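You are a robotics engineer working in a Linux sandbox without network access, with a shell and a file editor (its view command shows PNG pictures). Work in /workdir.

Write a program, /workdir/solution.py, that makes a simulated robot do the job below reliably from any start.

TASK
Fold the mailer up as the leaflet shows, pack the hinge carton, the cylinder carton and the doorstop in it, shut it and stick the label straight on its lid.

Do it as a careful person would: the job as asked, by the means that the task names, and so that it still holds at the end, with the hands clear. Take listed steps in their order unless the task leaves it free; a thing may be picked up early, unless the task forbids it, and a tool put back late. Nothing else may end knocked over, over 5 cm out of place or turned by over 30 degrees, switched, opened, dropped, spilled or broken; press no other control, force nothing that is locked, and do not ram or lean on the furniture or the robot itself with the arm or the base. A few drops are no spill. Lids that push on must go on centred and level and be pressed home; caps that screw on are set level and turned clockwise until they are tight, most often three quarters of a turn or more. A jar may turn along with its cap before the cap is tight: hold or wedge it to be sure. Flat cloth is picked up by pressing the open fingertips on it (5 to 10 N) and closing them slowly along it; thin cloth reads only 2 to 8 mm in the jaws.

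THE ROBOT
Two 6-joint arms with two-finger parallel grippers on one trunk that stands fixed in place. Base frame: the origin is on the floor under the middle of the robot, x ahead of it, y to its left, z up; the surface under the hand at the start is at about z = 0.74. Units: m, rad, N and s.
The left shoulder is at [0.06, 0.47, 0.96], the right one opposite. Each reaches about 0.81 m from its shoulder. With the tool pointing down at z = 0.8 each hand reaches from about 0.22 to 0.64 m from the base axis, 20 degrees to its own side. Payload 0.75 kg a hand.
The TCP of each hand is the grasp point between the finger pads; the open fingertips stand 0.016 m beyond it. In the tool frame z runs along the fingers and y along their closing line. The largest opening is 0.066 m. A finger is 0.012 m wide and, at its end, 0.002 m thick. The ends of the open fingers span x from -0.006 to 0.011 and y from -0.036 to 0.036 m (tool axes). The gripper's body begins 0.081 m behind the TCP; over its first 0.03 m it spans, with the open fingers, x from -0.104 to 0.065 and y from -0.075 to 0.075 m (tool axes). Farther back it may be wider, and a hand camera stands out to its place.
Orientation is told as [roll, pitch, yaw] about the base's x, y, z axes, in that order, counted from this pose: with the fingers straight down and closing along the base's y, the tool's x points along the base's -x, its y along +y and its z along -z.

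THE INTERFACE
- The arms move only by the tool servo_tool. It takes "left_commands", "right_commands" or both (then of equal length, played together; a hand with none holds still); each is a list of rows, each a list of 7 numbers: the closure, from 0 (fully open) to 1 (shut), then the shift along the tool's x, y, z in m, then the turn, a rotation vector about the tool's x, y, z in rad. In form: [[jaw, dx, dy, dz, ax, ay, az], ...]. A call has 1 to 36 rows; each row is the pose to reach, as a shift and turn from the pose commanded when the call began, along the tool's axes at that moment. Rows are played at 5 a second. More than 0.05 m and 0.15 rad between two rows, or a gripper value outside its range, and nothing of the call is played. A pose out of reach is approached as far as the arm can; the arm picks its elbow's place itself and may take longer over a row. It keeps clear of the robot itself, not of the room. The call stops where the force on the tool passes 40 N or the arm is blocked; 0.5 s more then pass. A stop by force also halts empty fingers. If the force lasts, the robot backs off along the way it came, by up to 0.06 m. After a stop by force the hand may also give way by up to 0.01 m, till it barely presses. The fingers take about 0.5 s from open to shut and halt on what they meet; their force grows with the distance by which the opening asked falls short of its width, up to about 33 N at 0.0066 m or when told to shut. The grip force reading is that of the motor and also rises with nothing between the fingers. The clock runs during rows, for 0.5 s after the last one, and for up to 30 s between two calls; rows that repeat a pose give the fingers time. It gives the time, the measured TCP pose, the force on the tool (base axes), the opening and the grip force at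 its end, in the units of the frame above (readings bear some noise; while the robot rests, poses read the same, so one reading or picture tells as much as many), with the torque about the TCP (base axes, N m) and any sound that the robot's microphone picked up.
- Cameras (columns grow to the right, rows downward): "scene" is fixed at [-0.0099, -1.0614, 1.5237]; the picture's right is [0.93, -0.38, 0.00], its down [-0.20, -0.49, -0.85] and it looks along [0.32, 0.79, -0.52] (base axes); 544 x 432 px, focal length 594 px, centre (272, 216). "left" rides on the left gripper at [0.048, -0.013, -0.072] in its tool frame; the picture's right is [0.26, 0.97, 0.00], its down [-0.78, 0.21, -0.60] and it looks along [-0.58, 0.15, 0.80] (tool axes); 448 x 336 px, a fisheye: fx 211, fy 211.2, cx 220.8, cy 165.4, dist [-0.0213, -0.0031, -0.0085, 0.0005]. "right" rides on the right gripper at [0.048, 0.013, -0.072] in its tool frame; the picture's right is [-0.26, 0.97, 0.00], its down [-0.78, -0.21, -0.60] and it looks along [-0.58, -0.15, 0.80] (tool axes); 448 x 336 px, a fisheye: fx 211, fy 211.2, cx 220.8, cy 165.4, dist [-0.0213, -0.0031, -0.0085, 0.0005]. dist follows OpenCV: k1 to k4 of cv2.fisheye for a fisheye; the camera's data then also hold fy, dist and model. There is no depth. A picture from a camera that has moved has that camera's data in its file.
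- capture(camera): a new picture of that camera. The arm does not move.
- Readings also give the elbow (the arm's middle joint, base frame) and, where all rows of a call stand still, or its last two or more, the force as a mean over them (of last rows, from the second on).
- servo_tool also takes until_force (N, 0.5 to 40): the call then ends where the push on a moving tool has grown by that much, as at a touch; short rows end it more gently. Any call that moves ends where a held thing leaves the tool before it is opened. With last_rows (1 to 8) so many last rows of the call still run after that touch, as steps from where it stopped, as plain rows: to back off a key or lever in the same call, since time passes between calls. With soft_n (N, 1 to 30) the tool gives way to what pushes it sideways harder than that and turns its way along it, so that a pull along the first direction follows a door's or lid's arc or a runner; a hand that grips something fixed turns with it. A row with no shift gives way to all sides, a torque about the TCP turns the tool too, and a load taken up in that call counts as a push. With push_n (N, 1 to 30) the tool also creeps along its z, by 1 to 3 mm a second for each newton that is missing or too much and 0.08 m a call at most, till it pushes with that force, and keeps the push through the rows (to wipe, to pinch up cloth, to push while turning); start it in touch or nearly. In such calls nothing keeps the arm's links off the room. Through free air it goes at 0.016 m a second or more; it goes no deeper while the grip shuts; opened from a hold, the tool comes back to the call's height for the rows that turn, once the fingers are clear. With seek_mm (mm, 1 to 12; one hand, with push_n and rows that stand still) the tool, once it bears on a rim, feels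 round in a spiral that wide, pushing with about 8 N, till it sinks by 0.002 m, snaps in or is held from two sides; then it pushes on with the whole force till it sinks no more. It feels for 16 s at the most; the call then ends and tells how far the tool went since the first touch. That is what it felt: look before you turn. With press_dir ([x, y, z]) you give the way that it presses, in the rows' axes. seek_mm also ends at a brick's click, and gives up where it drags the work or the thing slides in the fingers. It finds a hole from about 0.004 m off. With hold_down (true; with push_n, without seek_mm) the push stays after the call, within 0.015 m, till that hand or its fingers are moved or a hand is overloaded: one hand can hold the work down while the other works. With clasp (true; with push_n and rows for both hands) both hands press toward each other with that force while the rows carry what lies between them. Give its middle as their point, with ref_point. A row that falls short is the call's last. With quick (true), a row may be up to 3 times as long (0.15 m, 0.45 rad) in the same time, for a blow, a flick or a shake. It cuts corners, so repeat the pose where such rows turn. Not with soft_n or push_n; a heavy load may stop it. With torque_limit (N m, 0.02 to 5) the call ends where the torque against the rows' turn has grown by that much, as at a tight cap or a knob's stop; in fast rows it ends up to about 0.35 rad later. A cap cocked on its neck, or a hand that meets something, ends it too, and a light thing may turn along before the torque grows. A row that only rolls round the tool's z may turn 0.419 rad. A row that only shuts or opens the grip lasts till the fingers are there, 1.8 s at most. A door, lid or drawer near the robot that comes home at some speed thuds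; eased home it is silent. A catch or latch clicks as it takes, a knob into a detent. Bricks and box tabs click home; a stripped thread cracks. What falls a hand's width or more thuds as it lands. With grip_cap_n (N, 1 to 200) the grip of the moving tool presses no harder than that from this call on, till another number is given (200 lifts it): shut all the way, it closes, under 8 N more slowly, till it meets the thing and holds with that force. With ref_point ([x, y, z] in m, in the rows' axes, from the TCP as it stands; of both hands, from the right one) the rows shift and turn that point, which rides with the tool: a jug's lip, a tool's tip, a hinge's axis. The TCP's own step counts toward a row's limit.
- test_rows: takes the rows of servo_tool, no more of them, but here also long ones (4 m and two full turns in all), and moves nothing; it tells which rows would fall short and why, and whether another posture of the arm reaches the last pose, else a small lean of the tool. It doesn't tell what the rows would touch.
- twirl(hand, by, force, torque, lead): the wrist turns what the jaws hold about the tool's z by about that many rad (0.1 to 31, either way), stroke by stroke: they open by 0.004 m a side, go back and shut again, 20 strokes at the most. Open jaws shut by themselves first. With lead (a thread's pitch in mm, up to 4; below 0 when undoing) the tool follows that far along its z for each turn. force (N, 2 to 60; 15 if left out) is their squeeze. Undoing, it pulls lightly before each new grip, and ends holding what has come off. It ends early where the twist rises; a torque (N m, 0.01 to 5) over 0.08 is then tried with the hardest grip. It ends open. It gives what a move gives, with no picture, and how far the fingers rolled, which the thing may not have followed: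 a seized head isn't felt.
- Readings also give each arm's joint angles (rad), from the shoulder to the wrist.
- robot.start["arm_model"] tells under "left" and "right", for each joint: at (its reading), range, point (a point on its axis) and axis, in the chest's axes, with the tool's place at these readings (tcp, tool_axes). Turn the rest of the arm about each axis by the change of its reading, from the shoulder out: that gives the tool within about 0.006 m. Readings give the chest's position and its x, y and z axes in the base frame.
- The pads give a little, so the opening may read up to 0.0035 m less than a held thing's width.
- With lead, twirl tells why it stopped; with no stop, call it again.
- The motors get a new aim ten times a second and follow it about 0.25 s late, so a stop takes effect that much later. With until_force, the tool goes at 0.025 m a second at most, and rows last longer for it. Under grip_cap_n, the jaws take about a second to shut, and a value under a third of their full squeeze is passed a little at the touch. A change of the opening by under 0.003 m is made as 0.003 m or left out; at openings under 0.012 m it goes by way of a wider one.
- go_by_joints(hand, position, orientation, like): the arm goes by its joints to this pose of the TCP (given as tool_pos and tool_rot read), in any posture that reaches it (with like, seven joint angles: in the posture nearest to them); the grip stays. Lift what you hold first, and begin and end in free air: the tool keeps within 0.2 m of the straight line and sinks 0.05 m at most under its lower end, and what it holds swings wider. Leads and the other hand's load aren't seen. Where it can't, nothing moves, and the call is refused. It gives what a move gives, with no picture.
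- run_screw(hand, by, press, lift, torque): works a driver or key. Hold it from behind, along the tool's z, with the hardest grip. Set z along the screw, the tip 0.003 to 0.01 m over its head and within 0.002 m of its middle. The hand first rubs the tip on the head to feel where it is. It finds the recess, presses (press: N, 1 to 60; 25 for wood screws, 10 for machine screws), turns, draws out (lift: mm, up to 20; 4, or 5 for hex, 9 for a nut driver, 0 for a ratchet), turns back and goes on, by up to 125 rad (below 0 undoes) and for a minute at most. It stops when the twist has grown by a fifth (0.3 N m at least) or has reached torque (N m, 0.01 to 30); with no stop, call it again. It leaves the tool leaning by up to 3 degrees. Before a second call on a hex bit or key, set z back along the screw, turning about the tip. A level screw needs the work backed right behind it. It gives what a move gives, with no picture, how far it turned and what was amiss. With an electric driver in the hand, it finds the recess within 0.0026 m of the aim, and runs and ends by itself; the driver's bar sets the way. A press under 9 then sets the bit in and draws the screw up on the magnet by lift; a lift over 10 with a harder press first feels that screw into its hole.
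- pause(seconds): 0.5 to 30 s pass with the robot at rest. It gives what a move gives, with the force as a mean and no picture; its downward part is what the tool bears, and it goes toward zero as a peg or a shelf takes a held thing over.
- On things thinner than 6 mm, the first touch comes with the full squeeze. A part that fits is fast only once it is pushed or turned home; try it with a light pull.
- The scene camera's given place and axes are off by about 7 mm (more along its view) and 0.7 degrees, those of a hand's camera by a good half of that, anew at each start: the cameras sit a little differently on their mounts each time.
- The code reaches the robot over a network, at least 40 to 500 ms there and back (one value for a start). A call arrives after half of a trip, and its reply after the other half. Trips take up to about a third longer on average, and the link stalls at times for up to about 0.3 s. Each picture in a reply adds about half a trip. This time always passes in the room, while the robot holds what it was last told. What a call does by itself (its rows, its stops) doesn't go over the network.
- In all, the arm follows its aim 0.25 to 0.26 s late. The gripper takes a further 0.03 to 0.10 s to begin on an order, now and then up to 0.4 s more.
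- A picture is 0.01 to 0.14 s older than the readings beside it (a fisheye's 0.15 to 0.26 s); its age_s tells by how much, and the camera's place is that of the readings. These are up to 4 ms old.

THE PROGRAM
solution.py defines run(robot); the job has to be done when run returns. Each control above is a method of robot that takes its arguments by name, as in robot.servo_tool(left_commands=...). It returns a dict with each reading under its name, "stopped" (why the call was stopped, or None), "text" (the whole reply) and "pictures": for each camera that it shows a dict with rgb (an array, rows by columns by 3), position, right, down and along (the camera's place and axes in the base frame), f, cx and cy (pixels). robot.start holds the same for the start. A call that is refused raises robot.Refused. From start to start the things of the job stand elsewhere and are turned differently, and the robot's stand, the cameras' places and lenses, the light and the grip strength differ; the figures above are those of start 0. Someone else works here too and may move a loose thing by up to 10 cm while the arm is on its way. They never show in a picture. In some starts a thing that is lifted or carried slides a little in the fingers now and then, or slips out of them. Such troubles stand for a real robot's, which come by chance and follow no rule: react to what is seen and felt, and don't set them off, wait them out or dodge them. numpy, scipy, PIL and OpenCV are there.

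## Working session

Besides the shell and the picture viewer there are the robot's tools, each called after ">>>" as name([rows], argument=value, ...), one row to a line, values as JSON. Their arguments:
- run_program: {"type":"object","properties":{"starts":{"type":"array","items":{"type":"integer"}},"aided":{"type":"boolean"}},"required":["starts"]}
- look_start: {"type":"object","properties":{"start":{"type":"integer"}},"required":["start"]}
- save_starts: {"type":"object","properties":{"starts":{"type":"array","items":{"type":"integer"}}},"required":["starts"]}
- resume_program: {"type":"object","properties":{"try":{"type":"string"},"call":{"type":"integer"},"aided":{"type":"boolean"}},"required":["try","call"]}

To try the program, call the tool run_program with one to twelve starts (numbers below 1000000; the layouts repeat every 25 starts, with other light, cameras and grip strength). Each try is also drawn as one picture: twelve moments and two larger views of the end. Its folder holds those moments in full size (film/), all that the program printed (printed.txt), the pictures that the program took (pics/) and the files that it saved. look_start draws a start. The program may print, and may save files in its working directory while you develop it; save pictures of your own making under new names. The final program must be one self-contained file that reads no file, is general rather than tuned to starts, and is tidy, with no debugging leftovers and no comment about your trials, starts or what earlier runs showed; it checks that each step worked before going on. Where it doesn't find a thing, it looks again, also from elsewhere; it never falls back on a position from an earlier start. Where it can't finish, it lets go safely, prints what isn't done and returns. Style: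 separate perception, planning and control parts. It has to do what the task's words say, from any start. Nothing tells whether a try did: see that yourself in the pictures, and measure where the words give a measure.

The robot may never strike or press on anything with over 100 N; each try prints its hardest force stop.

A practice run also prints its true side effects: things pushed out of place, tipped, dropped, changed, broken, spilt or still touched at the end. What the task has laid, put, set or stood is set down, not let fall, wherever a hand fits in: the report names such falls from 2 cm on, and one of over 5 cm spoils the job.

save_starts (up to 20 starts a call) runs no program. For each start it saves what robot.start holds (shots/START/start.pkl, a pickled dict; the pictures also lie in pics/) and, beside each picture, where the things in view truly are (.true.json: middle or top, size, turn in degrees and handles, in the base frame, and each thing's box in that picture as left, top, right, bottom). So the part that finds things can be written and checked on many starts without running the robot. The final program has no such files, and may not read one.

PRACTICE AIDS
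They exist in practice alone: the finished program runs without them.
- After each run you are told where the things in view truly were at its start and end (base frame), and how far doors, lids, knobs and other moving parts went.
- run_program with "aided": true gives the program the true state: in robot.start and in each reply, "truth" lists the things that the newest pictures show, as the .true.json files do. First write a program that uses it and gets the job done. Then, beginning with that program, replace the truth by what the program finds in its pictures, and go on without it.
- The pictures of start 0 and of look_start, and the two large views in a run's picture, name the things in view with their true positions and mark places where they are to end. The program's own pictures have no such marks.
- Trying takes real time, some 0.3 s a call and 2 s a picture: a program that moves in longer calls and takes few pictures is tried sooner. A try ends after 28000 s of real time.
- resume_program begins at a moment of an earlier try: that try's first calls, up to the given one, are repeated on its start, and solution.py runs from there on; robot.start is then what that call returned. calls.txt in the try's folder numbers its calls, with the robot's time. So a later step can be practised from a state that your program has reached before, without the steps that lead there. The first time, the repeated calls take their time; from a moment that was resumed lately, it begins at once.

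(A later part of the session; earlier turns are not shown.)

```bash
cd /workdir; cat src/c_control.py; cat dev/job.py
```

```text
# ======================================================================================
# Control
# ======================================================================================

OPEN, SHUT = 0.0, 1.0
SLIPPED = "left the tool"       # in the reason for a stop


def closure(opening):
    return float(np.clip(1 - opening / MAX_OPENING, 0, 1))


def resample(start, waypoints, speed, spin):
    """Holds a row apart along waypoints, at `speed` m/s and `spin` rad/s at most."""
    holds = [start] + list(waypoints)
    seconds = [max(*np.divide(a.gap(b), (speed, spin)), abs(a.opening - b.opening) / speed) + 1e-6
               for a, b in zip(holds[:-1], holds[1:])]
    clock = np.r_[0, np.cumsum(seconds)]
    rows = []
    for t in np.linspace(0, clock[-1], int(np.ceil(clock[-1] * 5)) + 1)[1:]:
        k = min(np.searchsorted(clock, t) - 1, len(seconds) - 1)
        rows.append(holds[k].toward(holds[k + 1], (t - clock[k]) / seconds[k]))
    return rows


class Arm:
    """One arm's readings and commands. Its joints trail their commands by sag and friction,
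    so each command leads the aim by the `lag` expected for the way the joint is moving."""

    FRICTION = np.array([2.5, 6.0, 6.7, 1.5, 3.5, 3.0]) * 1e-3

    def __init__(self, hand, kinematics):
        self.hand, self.kinematics = hand, kinematics
        self.q = self.aim = kinematics.home
        self.trim = np.zeros(6)
        self.lag = self.band(self.q)[0] * 0.7
        self.command = kinematics.forward(self.aim + self.lag)
        self.jaw, self.opening, self.force, self.touching = OPEN, MAX_OPENING, np.zeros(3), False

    def read(self, reply):
        self.q = np.array(reply[f"{self.hand}_joint angles"])[Kinematics.JOINTS]
        self.opening = reply[f"{self.hand}_opening"]
        self.force = np.array(reply[f"{self.hand}_force"])

    def band(self, q):
        """The middle and the half width of the lag of each joint."""
        pose, points, _ = self.kinematics.chain(q)
        lever = np.linalg.norm((0.55 * pose.p + 0.45 * points[4] - points[1])[:2])
        shoulder = np.eye(6)[1] * lever
        return -0.046 * shoulder, self.FRICTION + 0.025 * shoulder

    def start_from_reading(self):
        """Outside contact, take the arm to be where it reads."""
        if not self.touching:
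            self.aim, self.lag = self.q, self.aim + self.lag - self.q

    def slackened(self):
        """The robot has dropped its command for one that keeps the arm where it is."""
        self.command = self.kinematics.forward(self.q + self.band(self.q)[0])

    def stopped(self):
        self.aim, self.lag = self.q, self.band(self.q)[0]
        self.slackened()

    def arrived(self):
        """Learn from where a free move ended. A wide miss means that the command is not the one in mind."""
        if self.kinematics.forward(self.aim).gap(self.kinematics.forward(self.q))[0] > 9 * MM:
            self.aim, self.command = self.q, self.kinematics.forward(self.q + self.lag)
        self.trim = self.trim + 0.25 * (self.aim - self.q).clip(-0.01, 0.01)

    def lead(self, aim):
        """Advance the aim by one row; return the pose to command for it."""
        middle, half = self.band(aim)
        step = aim - self.aim
        settled = 1 - np.exp(-np.abs(step) / 0.004)
        self.lag = self.lag + (middle + self.trim + np.sign(step) * half - self.lag) * settled
        self.aim = aim
        return self.kinematics.forward(aim + self.lag)


class Rig:
    """The robot, moved in terms of where its fingertips truly are."""

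    ROWS = 36

    def __init__(self, robot):
        self.robot = robot
        chest = np.array(robot.start["chest position"]).round(3)
        self.arms = {hand: Arm(hand, Kinematics(robot.start["arm_model"][hand], chest)) for hand in HANDS}
        self.estimator, self.heard = None, ""
        self.reset_calibration()
        self._read(robot.start)

    def reset_calibration(self):
        self.estimator = Estimator({hand: arm.kinematics for hand, arm in self.arms.items()})

    def _read(self, reply):
        for arm in self.arms.values():
            arm.read(reply)
        self.heard += " ".join(line for line in reply["text"].splitlines() if "sound" in line or "heard" in line)

    def tip(self, hand):
        return Hold(self.estimator.tip(hand, self.arms[hand].q), self.arms[hand].opening)

    def aim(self, hand):
        return Hold(self.estimator.tip(hand, self.arms[hand].aim), (1 - self.arms[hand].jaw) * MAX_OPENING)

    def pressing(self, hand, hold, newtons):
        """The hold to aim at so that fingertips which touch at `hold` press down with a force."""
        lever = np.linalg.norm((hold.p - self.arms[hand].kinematics.points[1])[:2])
        return hold.shifted(-EZ * newtons * lever ** 2 / 0.32 * MM)

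    def felt(self, hand, height):
        """Take note that the fingertips rest on something at a known height."""
        hold = self.tip(hand)
        lowest = hold(np.vstack(gripper_parts(hold.opening)))[:, 2].min()
        self.estimator.raise_arm(hand, np.clip(height - lowest, -4 * MM, 4 * MM))

    def view(self, name, data):
        view = View(name, data, {hand: arm.q for hand, arm in self.arms.items()},
                    {hand: arm.opening for hand, arm in self.arms.items()})
        self.estimator.place(view)
        return view

    def look(self, name):
        return self.view(name, self.robot.capture(camera=name)["pictures"][name])

    def wait(self, seconds=0.5):
        self._read(self.robot.pause(seconds=seconds))

    def joint_path(self, hand, poses, q=None):
        """Joint readings along a path, or None if the arm cannot follow it smoothly."""
        q, path = self.arms[hand].aim if q is None else q, []
        for pose in poses:
            q = self.estimator.joints_for(hand, pose, q)
            if q is None or q[2] < 0.25:
                return None
            path.append(q)
        return path

    def play(self, tracks, rest=0, carrying=False, **options):
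        """Play one hold a row for each hand in `tracks`, then `rest` still rows.
        Return why the robot stopped early, or None."""
        count = max(len(track) for track in tracks.values()) + rest
        plans = {}
        for hand, track in tracks.items():
            path = self.joint_path(hand, track)
            if path is None:
                raise Setback(f"the {hand} arm cannot reach {np.round(track[-1].p, 3)}")
            plan = [(q, closure(hold.opening)) for q, hold in zip(path, track)]
            plans[hand] = plan + plan[-1:] * (count - len(plan))
        steps = [{hand: (self.arms[hand].lead(plan[k][0]), plan[k][1]) for hand, plan in plans.items()}
                 for k in range(count)]
        ends = {hand: (self.arms[hand].aim, self.arms[hand].lag) for hand in plans}
        while steps:
            steps = self._spread(steps)
            stop = self._send(steps[:self.ROWS], options)
            if stop and (carrying or SLIPPED not in stop):
                return stop
            row = re.search(r"row (\d+)", stop or "")
            steps = steps[int(row.group(1)) if row else self.ROWS:] or steps[-1:] * bool(stop)
        for hand, end in ends.items():
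            arm = self.arms[hand]
            arm.aim, arm.lag = end
            if not arm.touching and count > 3:
                arm.arrived()
        return None

    def _spread(self, goals):
        """Steps through some goals, from the poses now commanded, none longer than a row may be."""
        steps = []
        for goal in goals:
            last = {hand: steps[-1][hand][0] if steps else self.arms[hand].command for hand in goal}
            gaps = np.array([last[hand].gap(pose) for hand, (pose, _) in goal.items()])
            pieces = int((gaps / (0.048, 0.145)).max()) + 1
            steps += [{hand: (last[hand].toward(pose, (k + 1) / pieces), jaw) for hand, (pose, jaw) in goal.items()}
                      for k in range(pieces)]
        return steps

    def _call(self, steps, options):
        commands = {}
        for hand in steps[0]:
            moves = [(self.arms[hand].command.inverse() @ step[hand][0], step[hand][1]) for step in steps]
            commands[f"{hand}_commands"] = [[float(jaw), *move.p.tolist(), *rotvec(move.R).tolist()]
                                            for move, jaw in moves]
        try:
            reply = self.robot.servo_tool(**commands, **options)
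        except self.robot.Refused as refusal:
            for hand in steps[0]:
                self.arms[hand].aim = self.arms[hand].q
            raise Setback(f"a move was refused: {refusal}") from None
        for hand, (pose, jaw) in steps[-1].items():
            self.arms[hand].command, self.arms[hand].jaw = pose, jaw
        self._read(reply)
        return reply

    def _send(self, steps, options):
        """Make one call. A stop slackens the idle hand too, which then has to bear down again."""
        reply = self._call(steps, options)
        stop = reply["stopped"] or ("out of reach" if "out of reach" in reply["text"] else None)
        for arm in self.arms.values():
            if arm.hand in steps[0]:
                if stop:
                    arm.stopped()
            elif reply["stopped"]:
                self._restore(arm)
        return stop

    def _restore(self, arm):
        wanted = arm.command
        for _ in range(3):
            arm.slackened()
            steps = [{arm.hand: (arm.command.toward(wanted, share), arm.jaw)} for share in (0.5, 1)]
            if not self._call(self._spread(steps), {})["stopped"]:
                return
        arm.stopped()

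    def move(self, paths, speed=0.14, touching=False, rest=0, spin=0.55, **options):
        """Move hands through waypoints. `touching` tells that they end up pressing on something."""
        tracks = {}
        for hand, waypoints in paths.items():
            self.arms[hand].start_from_reading()
            self.arms[hand].touching = touching
            tracks[hand] = resample(self.aim(hand), waypoints, speed, spin)
        return self.play(tracks, rest, **options)

    def follow(self, hand, route, opening, **options):
        """Take a free hand along a route given as joint readings, and set its opening on the way."""
        arm, path = self.arms[hand], []
        arm.touching = False
        arm.start_from_reading()
        for a, b in zip(route[:-1], route[1:]):
            gap = self.estimator.tip(hand, a).gap(self.estimator.tip(hand, b))
            count = int(max(np.abs(b - a).max() / 0.135, *np.divide(gap, (0.036, 0.135)))) + 1
            path += [*np.linspace(a, b, count + 1)[1:], b]
        openings = np.interp(np.linspace(0, 1, len(path)), (0.25, 0.6), (self.aim(hand).opening, opening))
        return self.play({hand: [Hold(self.estimator.tip(hand, q), o) for q, o in zip(path, openings)]}, **options)

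    def settle(self, hand, goal, within=1.2 * MM):
        """Bring a free hand exactly to a pose."""
        for _ in range(3):
            if self.tip(hand).gap(goal)[0] < within:
                break
            self.move({hand: [goal]}, 0.05, rest=1)

    def grip(self, hand, jaw, **options):
        """Open or shut a hand where it is."""
        self._send([{hand: (self.arms[hand].command, jaw)}] * 3, options)
        return self.arms[hand].opening


"""dev: run the job with logging against the truth, checkpoints and recorded views"""
import sys,traceback; sys.path.insert(0,'/workdir/dev')
import harness; from harness import *
LOG=[None]
def log(*a,**k):
    if LOG[0] is None: LOG[0]=open('log.txt','w')
    print(*a,**k,file=LOG[0],flush=True)
sol.print=harness.print=log
Sites.__getstate__=lambda s:{k:v for k,v in s.__dict__.items() if k!='steps'}
Sites.__setstate__=lambda s,d:s.__dict__.update(d,steps=STEPS)
AB=lambda n:n.replace('left ','L').replace('right ','R').replace(' ear','E').replace('front','f').replace('back','b').replace('outer','o').replace('inner','i').replace('wing','w')
def tangles(f):
    A={k:v['now'] for k,v in f.items() if 'now' in v}
    m=f.get('mailer')
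    if m and m['tilt']<2:
        R=turn(-EZ*(m['yaw']+90)*DEG)
        def ang(part):
            for h in HANDS:
                e=f.get(f'{h} {part}')
                if e and 'axis' in e:
                    a=R@np.array(e['axis'])*SIDE[h]; return a
        a=ang('front ear')
        if a is not None: A.setdefault('front',np.arctan2(-a[2],a[0])/DEG)
        a=ang('back ear')
        if a is not None: A.setdefault('back',np.arctan2(a[2],a[0])/DEG)
        a=ang('wing')
        if a is not None:
            t=np.arctan2(a[2],a[0])/DEG; t+=360*(t<-90)
            if 'back' in A: A.setdefault('lid',t-A['back'])
    return A
def caller(skip=('move','stroke','goto','travel','observe','view_from','rise','check','see','inspect','changing','stand_by')):
    return '<'.join([f'{f.name}:{f.lineno}' for f in traceback.extract_stack() if 'e_job' in f.filename and f.name not in skip+('achieve','work')][::-1][:2])
look0=Rig.look; VIEWS=[]
def look(s,name):
    s.robot.fresh={}; v=look0(s,name); v.truth=dict(s.robot.fresh); v.no=s.robot.n; return v
Rig.look=look
def report(job,views,ok):
    m=job.mailer; T={}
    for v in views: T.update(v.truth or {})
    out=f'  [{job.rig.robot.n}] {caller()} {"".join(v.name[0] for v in views)} {"" if ok else "LOST "}{" ".join("%.2f"%x for x in SH[-len(views):])} {np.round(m.place*[1e3,1e3,57.3])}'
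    if 'mailer' in T:
        t=T['mailer']; out+=f" d{np.round(np.r_[m.place[:2]*1e3-np.array(t['centre'][:2])*1e3,wrap(m.place[2]-(t['yaw']+90)*DEG)/DEG])}"+(f" TILT{t['tilt']}" if t['tilt']>1 else '')
    A=tangles(T)
    for k in HINGES:
        e,t=m.degrees(k),A.get(k)
        if k in job.locked and (t is None or abs(t-e)<4): continue
        if abs(e)>2 or (t is not None and abs(t)>2): out+=f' {AB(k)}={e:.0f}'+('' if t is None else '' if abs(t-e)<2.5 else f'/{t:.0f}'+('!' if abs(t-e)>7 else ''))+('?' if t is None else '')
    log(out)
SH=[]; obs0=Estimator.observe
def eobs(s,*a): SH.append(obs0(s,*a)); return SH[-1]
Estimator.observe=eobs
wobs=Worker.observe
def observe(s,views,*a,**k):
    prior=(s.estimator.x.copy(),s.estimator.P.copy()); ok=wobs(s,views,*a,**k); report(s,views,ok)
    pickle.dump((views,prior,s.estimator,caller(),ok),open(f'obs_{s.rig.robot.n:04d}.pkl','wb')); return ok
Worker.observe=observe
refit0=Estimator.refit; JOB=[None]
def refit(s,views,doubtful,loose,reach):
    prior=(s.x.copy(),s.P.copy()); r=refit0(s,views,doubtful,loose,reach)
    if JOB[0]:
        report(JOB[0],views,r>.6); pickle.dump((views,prior,s,'inspect'+caller(),True),open(f'obs_{JOB[0].rig.robot.n:04d}.pkl','wb'))
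    return r
Estimator.refit=refit
fit0=Thing.fit
def fit(s,views,place,*a,**k):
    r=fit0(s,views,place,*a,**k); T={}
    for v in views: T.update(getattr(v,'truth',None) or {})
    t=T.get(s.name); d=''
    if t and s.place is not None: d=f" d{np.round(np.r_[s.place[:2]*1e3-np.array(t['centre'][:2])*1e3,wrap(s.place[2]-(t['yaw']+90*(s.name=='label'))*DEG,np.pi)/DEG*(not s.round)])} z{t['centre'][2]} t{t['tilt']}"
    log(f'  fit {s.name} {r:.2f} {None if s.place is None else np.round(s.place*[1e3,1e3,57.3])}{d}')
    if len(views)<3: pickle.dump((views,s,place),open(f'fit_{views[-1].no:04d}.pkl','wb'))
    return r
Thing.fit=fit
match0=Thing.match
def match(s,views,plane,place):
    p,r=match0(s,views,plane,place)
    if s.name=='label' and 'fit' not in [f.name for f in traceback.extract_stack()]:
        T={}
        for v in views: T.update(v.truth or {})
        t=T.get('label'); m=T.get('mailer'); log(f"  label {r:.2f} {np.round(p*[1e3,1e3,57.3],1)} true {t and (t['centre'],t['yaw'],t['tilt'])} {m and (m['centre'],m['yaw'])}")
        pickle.dump((views,s,plane,p),open(f'label_{views[-1].no:04d}.pkl','wb'))
    return p,r
Thing.match=match
send0=Rig._send
def send(s,steps,options):
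    r=send0(s,steps,options); h=list(steps[0])[0]; a=s.arms[h]
    if a.touching or r or len(steps)==3:
        B=s.estimator.mailer.base; log(f'    {s.robot.n} {caller()} {"".join(k[0] for k in steps[0])} at{np.round(B.inverse()(s.tip(h).p)*1e3)} off{np.round(B.R.T@(s.tip(h).p-s.aim(h).p)*1e3)} o{a.opening*1e3:.1f} Fz{a.force[2]:.0f}')
    for k in HANDS:
        if k not in steps[0]:
            z=s.tip(k).p.copy()
            if k in LAST and np.linalg.norm(z-LAST[k])>.0015: log(f'    {s.robot.n} idle {k} moved {np.round((z-LAST[k])*1e3)} Fz{s.arms[k].force[2]:.0f}')
        LAST[k]=s.tip(k).p.copy()
    return r
LAST={}
def peek(job,tag,cams=('scene','left','right')):
    r=job.rig.robot; r.fresh={}
    for c in cams: cv2.imwrite(f'peek_{tag}_{c}.png',np.asarray(r.capture(camera=c)['pictures'][c]['rgb'])[...,::-1])
    m=r.fresh.get('mailer'); log(f'  PEEK {tag}',m and (m['centre'],m['yaw']+90,m['tilt']),' '.join(f'{AB(k)}={v:.0f}' for k,v in tangles(r.fresh).items() if abs(v)>1))
Rig._send=send
felt0=Rig.felt
def felt(s,h,z):
    b=s.tip(h).p[2]; felt0(s,h,z); log(f'    felt {h} {(s.tip(h).p[2]-b)*1e3:.1f}')
Rig.felt=felt
class Done(BaseException): pass
def go(robot,resume=None,until=None,tries=None,patch=None):
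    """resume: (run number, step index) ; until: last step index"""
    t0=time.time()
    if resume:
        c=[pickle.load(open(glob.glob(f'/workdir/runs/{a}/ck_{b}.pkl')[0],'rb')) for a,b in (resume if isinstance(resume,list) else [resume])]
        job,n=min(c,key=lambda j:sum(np.abs(np.array(robot.start[h+'_joint angles'])[Kinematics.JOINTS]-j[0].rig.arms[h].q).sum() for h in HANDS)); job.rig.robot=Logged(robot,n)
    else: job=Job(Logged(robot))
    JOB[0]=job
    if tries: job.TRIES=tries
    if patch: patch(job)
    names=list(job.steps()); att=Job.attempt; S=[]
    def attempt(s,name):
        k=names.index(name); a=s.tries[name]
        if until is not None and k>until: raise Done
        r=s.rig.robot; s.rig.robot=None; pickle.dump((s,r.n),open(f'ck_{k}{"abcdef"[a-1] if a else ""}.pkl','wb')); s.rig.robot=r
        log(f'== {k} {name} {"AGAIN " if a else ""}call {r.n} t={r.time:.0f} real {time.time()-t0:.0f}')
        if a: S.append(f'{k}x{a+1}')
        att(s,name)
    Job.attempt=attempt
    try: job.work(); left=job.undone(); res=f'FAILED at {left[0]}' if left else 'complete'
    except Done: res='until'
    except Exception: log(traceback.format_exc()); res='CRASH '+traceback.format_exc()[-300:]
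    r=job.rig.robot; job.rig.robot=None; pickle.dump((job,r.n),open('ck_end.pkl','wb'))
    log(f'== end {res} call {r.n} t={r.time:.0f} real {time.time()-t0:.0f}'); print(res,*S)
```

```bash
cd /workdir; sed -n 1,380p src/a_geometry.py
```

```text
"""Fold a roll-end mailer, pack three things in it, shut it and stick a label on its lid.

Parts: geometry (arms, cameras, the card), perception, control, planning, and the job itself.
Lengths are in metres and angles in radians, unless a name or a comment says mm or degrees.
"""
import collections
import contextlib
import functools
import heapq
import re

import cv2
import numpy as np
from scipy.ndimage import distance_transform_edt, gaussian_filter, map_coordinates
from scipy.spatial import ConvexHull, cKDTree
from scipy.spatial.transform import Rotation

# ======================================================================================
# Geometry
# ======================================================================================

HANDS = ("left", "right")
SIDE = {"left": 1, "right": -1}
OTHER = {"left": "right", "right": "left"}
EX, EY, EZ = np.eye(3)
MM, DEG = 0.001, np.pi / 180
TABLE_Z = 0.74
TOOL_DOWN = np.diag([-1.0, 1.0, -1.0])
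TIP = np.array([5.0, 0.0, 16.0]) * MM       # the point between the fingertips, from the TCP
MAX_OPENING = 0.066


class Setback(Exception):
    """A step that could not be done."""


class Dropped(Setback):
    """A thing has slipped out of the hand."""


def unit(v):
    v = np.asarray(v, float)
    return v / (np.linalg.norm(v, axis=-1, keepdims=True) + 1e-12)


def wrap(angle, period=2 * np.pi):
    return (angle + period / 2) % period - period / 2


def skew(v):
    return np.array([[0, -v[2], v[1]], [v[2], 0, -v[0]], [-v[1], v[0], 0]])


def turn(rotvec):
    angle = np.sqrt(rotvec[0] ** 2 + rotvec[1] ** 2 + rotvec[2] ** 2)
    if angle < 1e-9:
        return np.eye(3)
    k = skew(rotvec) / angle
    return np.eye(3) + np.sin(angle) * k + (1 - np.cos(angle)) * k @ k


def rotvec(matrix):
    return Rotation.from_matrix(matrix).as_rotvec()


class Pose:
    """A rigid transform; `a @ b` chains two, `a(points)` maps points."""

    def __init__(self, p=(0, 0, 0), R=None):
        self.p = np.array(p, float)
        self.R = np.eye(3) if R is None else np.array(R, float)

    def __matmul__(self, other):
        return Pose(self.p + self.R @ other.p, self.R @ other.R)

    def __call__(self, points):
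        return np.asarray(points, float) @ self.R.T + self.p

    def inverse(self):
        return Pose(-self.R.T @ self.p, self.R.T)

    def shifted(self, by):
        return Pose(self.p + by, self.R)

    def toward(self, other, share):
        spin = turn(rotvec(self.R.T @ other.R) * share)
        return Pose(self.p + (other.p - self.p) * share, self.R @ spin)

    def gap(self, other):
        """Distance and angle to another pose."""
        return np.linalg.norm(other.p - self.p), np.linalg.norm(rotvec(self.R.T @ other.R))


class Hold(Pose):
    """A pose of the point between a gripper's fingertips, and the opening between them."""

    def __init__(self, pose, opening):
        super().__init__(pose.p, pose.R)
        self.opening = opening

    def moved(self, transform):
        return Hold(transform @ self, self.opening)

    def shifted(self, by):
        return Hold(super().shifted(by), self.opening)

    def backed(self, by):
        return self.shifted(-self.R[:, 2] * by)

    def opened(self, opening):
        return Hold(self, opening)

    def toward(self, other, share):
        return Hold(super().toward(other, share), self.opening + (other.opening - self.opening) * share)

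    def sided(self, hand):
        """A hold given for the left hand, for either hand."""
        flip = np.array([1, SIDE[hand], 1])
        return Hold(Pose(self.p * flip, self.R * np.outer(flip, flip)), self.opening)


def about(point, spin):
    """The transform that turns by a rotation vector about a point."""
    R = turn(spin)
    return Pose(point - R @ point, R)


def in_plane(x, y, yaw):
    return Pose((x, y, 0), turn(EZ * yaw))


def on_table(x, y, yaw):
    return in_plane(x, y, yaw).shifted(EZ * TABLE_Z)


def tool_axes(pointing, looking):
    """Tool axes with the fingers along `pointing` and the camera facing nearest to `looking`."""
    z = unit(pointing)
    x = -unit(looking - z * (z @ looking))
    return np.column_stack([x, np.cross(z, x), z])


def leaning(heading, tilt, looking):
    """Tool axes with the fingers tilted from straight down toward `heading` (all in degrees)."""
    ahead = turn(EZ * heading * DEG) @ EX
    return turn(np.cross(ahead, EZ) * tilt * DEG) @ turn(EZ * looking * DEG) @ TOOL_DOWN


class Kinematics:
    """The six joints of one arm, from the robot's own description of it."""

    JOINTS = [0, 1, 3, 4, 5, 6]
    STRAIGHT = 0.27         # the elbow's angle with the arm all but stretched

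    def __init__(self, model, chest):
        pick = lambda key: np.array(model[key], float)[self.JOINTS]
        self.home, self.limits = pick("at"), pick("range")
        self.points, self.axes = pick("point") + chest, unit(pick("axis"))
        axes = Rotation.from_matrix(np.array(model["tool_axes"]).T).as_matrix()
        self.tool = Pose(np.array(model["tcp"]) + chest, axes)
        self.upright = self.chain(np.zeros(6))

    def chain(self, q):
        """The TCP's pose, and a point and the axis of each joint."""
        R, t = np.eye(3), np.zeros(3)
        points, axes = np.empty((6, 3)), np.empty((6, 3))
        for i in range(6):
            points[i], axes[i] = R @ self.points[i] + t, R @ self.axes[i]
            R = R @ turn(self.axes[i] * (q[i] - self.home[i]))
            t = points[i] - R @ self.points[i]
        return Pose(t, R) @ self.tool, points, axes

    def forward(self, q):
        return self.chain(q)[0]

    def jacobian(self, q, point=None):
        pose, points, axes = self.chain(q)
        point = pose.p if point is None else point
        return np.vstack([np.cross(axes, point - points).T, axes.T])

    def postures(self, p, R):
        """Joint angles, with the wrist bent down, for arrays of TCP poses. Out of reach, the elbow is straight."""
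        upright, points, axes = self.upright
        upper, fore, sense = points[2] - points[1], np.linalg.norm(points[4] - points[2]), np.sign(axes[0, 2])
        R = R @ upright.R.T
        x, y, z = np.moveaxis(p - R @ (upright.p - points[4]) - points[1], -1, 0)
        length, offset, out = np.linalg.norm(upper), np.arctan2(upper[0], upper[2]), np.hypot(x, y)
        bend = np.arccos(((out ** 2 + z ** 2 - length ** 2 - fore ** 2) / (2 * length * fore)).clip(-1, 1))
        lean = np.arctan2(out, z) - np.arctan2(fore * np.sin(bend), length + fore * np.cos(bend))
        c, s = np.cos(lean + bend), np.sin(lean + bend)
        forearm = np.stack([c * x / out, c * y / out, -s, -y / out, x / out, 0 * z, s * x / out, s * y / out, c], -1)
        M = forearm.reshape(R.shape) @ R
        return np.stack([sense * np.arctan2(y, x), lean - offset, bend + offset,
                         sense * np.arctan2(M[..., 1, 2], M[..., 0, 2]), np.arccos(M[..., 2, 2].clip(-1, 1)),
                         sense * np.arctan2(M[..., 2, 1], -M[..., 2, 0])], -1)

    def inverse(self, goal, near=None):
        """The joint angles that reach a pose, or None: those next to `near`, else with the wrist bent down."""
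        q = self.postures(goal.p, goal.R)
        if near is not None:
            both = [near + wrap(q - near), near + wrap(q * (1, 1, 1, 1, -1, 1) + (0, 0, 0, np.pi, 0, np.pi) - near)]
            q = min(both, key=lambda q: np.abs(q - near).sum())
        return q if q[2] > self.STRAIGHT and (self.limits[:, 0] < q).all() and (q < self.limits[:, 1]).all() else None


class Lens:
    """A pinhole or fisheye camera model; points and rays are in the camera's axes."""

    def __init__(self, data):
        self.focal = np.array([data["f"], data.get("fy", data["f"])], float)
        self.centre = np.array([data["cx"], data["cy"]], float)
        self.dist = np.array(data["dist"], float) if data.get("model") == "fisheye" else None

    def _stretch(self, angle):
        a2 = angle * angle
        return 1 + a2 * (self.dist[0] + a2 * (self.dist[1] + a2 * (self.dist[2] + a2 * self.dist[3])))

    def project(self, points):
        xy, z = points[..., :2], points[..., 2:]
        if self.dist is None:
            return self.centre + self.focal * xy / np.maximum(z, 1e-3)
        radius = np.linalg.norm(xy, axis=-1, keepdims=True) + 1e-12
        angle = np.arctan2(radius, z)
        return self.centre + self.focal * xy / radius * angle * self._stretch(np.minimum(angle, 1.2))

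    def rays(self, pixels):
        xy = (np.asarray(pixels, float) - self.centre) / self.focal
        if self.dist is None:
            return unit(np.concatenate([xy, np.ones_like(xy[..., :1])], -1))
        radius = np.linalg.norm(xy, axis=-1, keepdims=True) + 1e-12
        angle = radius
        for _ in range(8):
            angle = radius / self._stretch(np.minimum(angle, 1.2))
        return np.concatenate([np.sin(angle) * xy / radius, np.cos(angle)], -1)


def block(x, y, z):
    return np.array([(a, b, c) for a in x for b in y for c in z], float) * MM


def gripper_parts(opening):
    """Convex pieces of the gripper, as corner points in the frame of the fingertips."""
    parts = []
    for side in (1, -1):
        sections = (((-5, 5), 2, 0), ((-24, 14), 20, -46), ((-35, 25), 28, -68))
        finger = np.vstack([block(x, (0, side * thick), (z,)) for x, thick, z in sections])
        parts.append(finger + EY * side * opening / 2)
        parts.append(block((-28, 20), (0, side * 30), (-68, -90)) + EY * side * opening / 2)
    parts.append(block((-40, 30), (-76, 76), (-84, -128)))
    parts.append(block((-35, 25), (-30, 30), (-128, -240)))
    parts.append(block((-110, -40), (-22, 22), (-95, -143)))
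    parts.append(block((30, 60), (-25, 25), (-78, -108)))
    return parts


def box_cloud(corners, step=0.02):
    """Points all over a box given by its eight corners, in the order of `block`."""
    spans = corners[[4, 2, 1]] - corners[0]
    shares = np.stack(np.meshgrid(*(np.linspace(0, 1, int(np.linalg.norm(span) / step) + 2) for span in spans)), -1)
    shares = shares.reshape(-1, 3)
    return corners[0] + shares[((shares == 0) | (shares == 1)).any(1)] @ spans


CARD = 2.8 * MM          # thickness of the card
HINGES = ["front", "back", "lid", "tuck"] + [
    f"{hand} {part}" for hand in HANDS
    for part in ("front ear", "back ear", "outer", "top", "inner", "wing")]
EARS = [name for name in HINGES if name.endswith(" ear")]


class Panel:
    """One stiff piece of the blank. It is described as it lies flat, in the mailer's frame:
    the origin under the middle of the floor, x toward the lid, y to the left."""

    def __init__(self, name, parent, hinge, outward, outline):
        self.name, self.parent = name, parent
        self.outward = np.array([*outward, 0.0])
        self.pivot = np.array([*hinge, 0.0]) * MM + EZ * CARD / 2
        self.axis = np.cross(self.outward, EZ)
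        flat = np.array(outline, np.float32)
        hull = cv2.convexHull(flat, clockwise=False)[:, 0].astype(float) * MM
        along = unit(np.roll(hull, -1, 0) - hull)
        self.normals = np.column_stack([along[:, 1], -along[:, 0]])
        self.offsets = (self.normals * hull).sum(1)
        self.corners = np.column_stack([hull, np.full(len(hull), CARD / 2)])
        grid = np.mgrid[-0.126:0.3:0.014, -0.238:0.24:0.014, CARD / 2:CARD].reshape(3, -1).T
        rim = [np.linspace(a, b, int(np.linalg.norm(b - a) / 0.01) + 1, endpoint=False)
               for a, b in zip(self.corners, np.roll(self.corners, -1, 0))]
        self.outline = np.vstack([side[::4] for side in rim])
        self.cloud = np.vstack(rim + [grid[self.outside_by(grid) < -0.004]])

    def outside_by(self, flat_points):
        """How far points of the panel's plane lie outside its outline."""
        return (flat_points[..., :2] @ self.normals.T - self.offsets).max(-1)


def make_panels():
    def both(half):
        return half + [(x, -y) for x, y in half]

    panels = [
        Panel("floor", None, (0, 0), (0, 0), both([(-61.5, 103.2), (61.5, 103.2)])),
        Panel("front", "floor", (-61.5, 0), (-1, 0), both([(-61.5, 100), (-124.5, 100)])),
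        Panel("back", "floor", (61.5, 0), (1, 0), both([(61.5, 100), (124.7, 100)])),
        Panel("lid", "back", (124.7, 0), (1, 0), both([(124.7, 92), (244.3, 92)])),
        Panel("tuck", "lid", (244.3, 0), (1, 0),
              both([(244.3, 87), (278, 87), (289, 84), (297, 76), (300, 65)]))]
    ear = [(65, 100), (65, 152), (68.5, 155.4), (107.4, 155.4), (120.5, 132.6), (122.8, 100)]
    wing = [(127, 92), (128, 100), (131.5, 108.5), (137.5, 116.5), (145.5, 123.7),
            (162.6, 136.3), (177.5, 145), (218.5, 145), (237, 92)]
    for hand, s in SIDE.items():
        def add(part, parent, hinge, outline):
            panels.append(Panel(f"{hand} {part}", parent, (0, s * hinge), (0, s),
                                [(x, s * y) for x, y in outline]))

        def band(x0, y0, x1, y1):
            return [(-x0, y0), (x0, y0), (x1, y1), (-x1, y1)]

        add("front ear", "front", 100, [(-x, y) for x, y in ear])
        add("back ear", "back", 100, ear)
        add("outer", "floor", 103.2, band(62.5, 103.2, 62.5, 166.4))
        add("top", f"{hand} outer", 166.4, band(58.3, 166.4, 58.3, 173.3))
        add("inner", f"{hand} top", 173.3, band(58.3, 173.3, 55.3, 232.6))
        add("wing", "lid", 92, wing)
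    return {panel.name: panel for panel in panels}


PANELS = make_panels()


class Mailer:
    """The mailer's shape: where its floor lies and how far each crease is folded."""

    def __init__(self, place, angles):
        self.place = np.array(place, float)
        self.angle = dict(angles)
        self.base = on_table(*self.place)
        self.frame = {"floor": self.base}
        for name in HINGES:
            panel = PANELS[name]
            self.frame[name] = self.frame[panel.parent] @ about(panel.pivot, panel.axis * self.angle[name])

    def folded(self, changes):
        """The same mailer with some creases at other angles (in degrees)."""
        return Mailer(self.place, {**self.angle, **{k: v * DEG for k, v in changes.items()}})

    def degrees(self, name):
        return self.angle[name] / DEG

    def hinge(self, name):
        return self.frame[name](PANELS[name].pivot), self.frame[name].R @ PANELS[name].axis

    def corners(self, name):
        return self.frame[name](PANELS[name].corners)

    def outlines(self):
        return [self.frame[name](panel.outline) for name, panel in PANELS.items()]

    def cloud(self):
        return np.vstack([self.frame[name](panel.cloud) for name, panel in PANELS.items()])

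    def cast(self, origin, rays):
        """For each panel (rows) and ray (columns), the distance at which the ray meets it."""
        hits = np.full((len(PANELS), len(rays)), np.inf)
        for row, (name, panel) in enumerate(PANELS.items()):
            frame = self.frame[name]
            start, way = frame.R.T @ (origin - frame.p), rays @ frame.R
            face = CARD if start[2] > CARD / 2 else 0.0
            reach = (face - start[2]) / np.where(np.abs(way[:, 2]) < 1e-9, 1e-9, way[:, 2])
            inside = (reach > 0) & (panel.outside_by(start + way * reach[:, None]) < 0)
            hits[row, inside] = reach[inside]
        return hits


def carried_by(name):
    """The creases that move a panel."""
    return [] if name == "floor" else [name] + carried_by(PANELS[name].parent)
```

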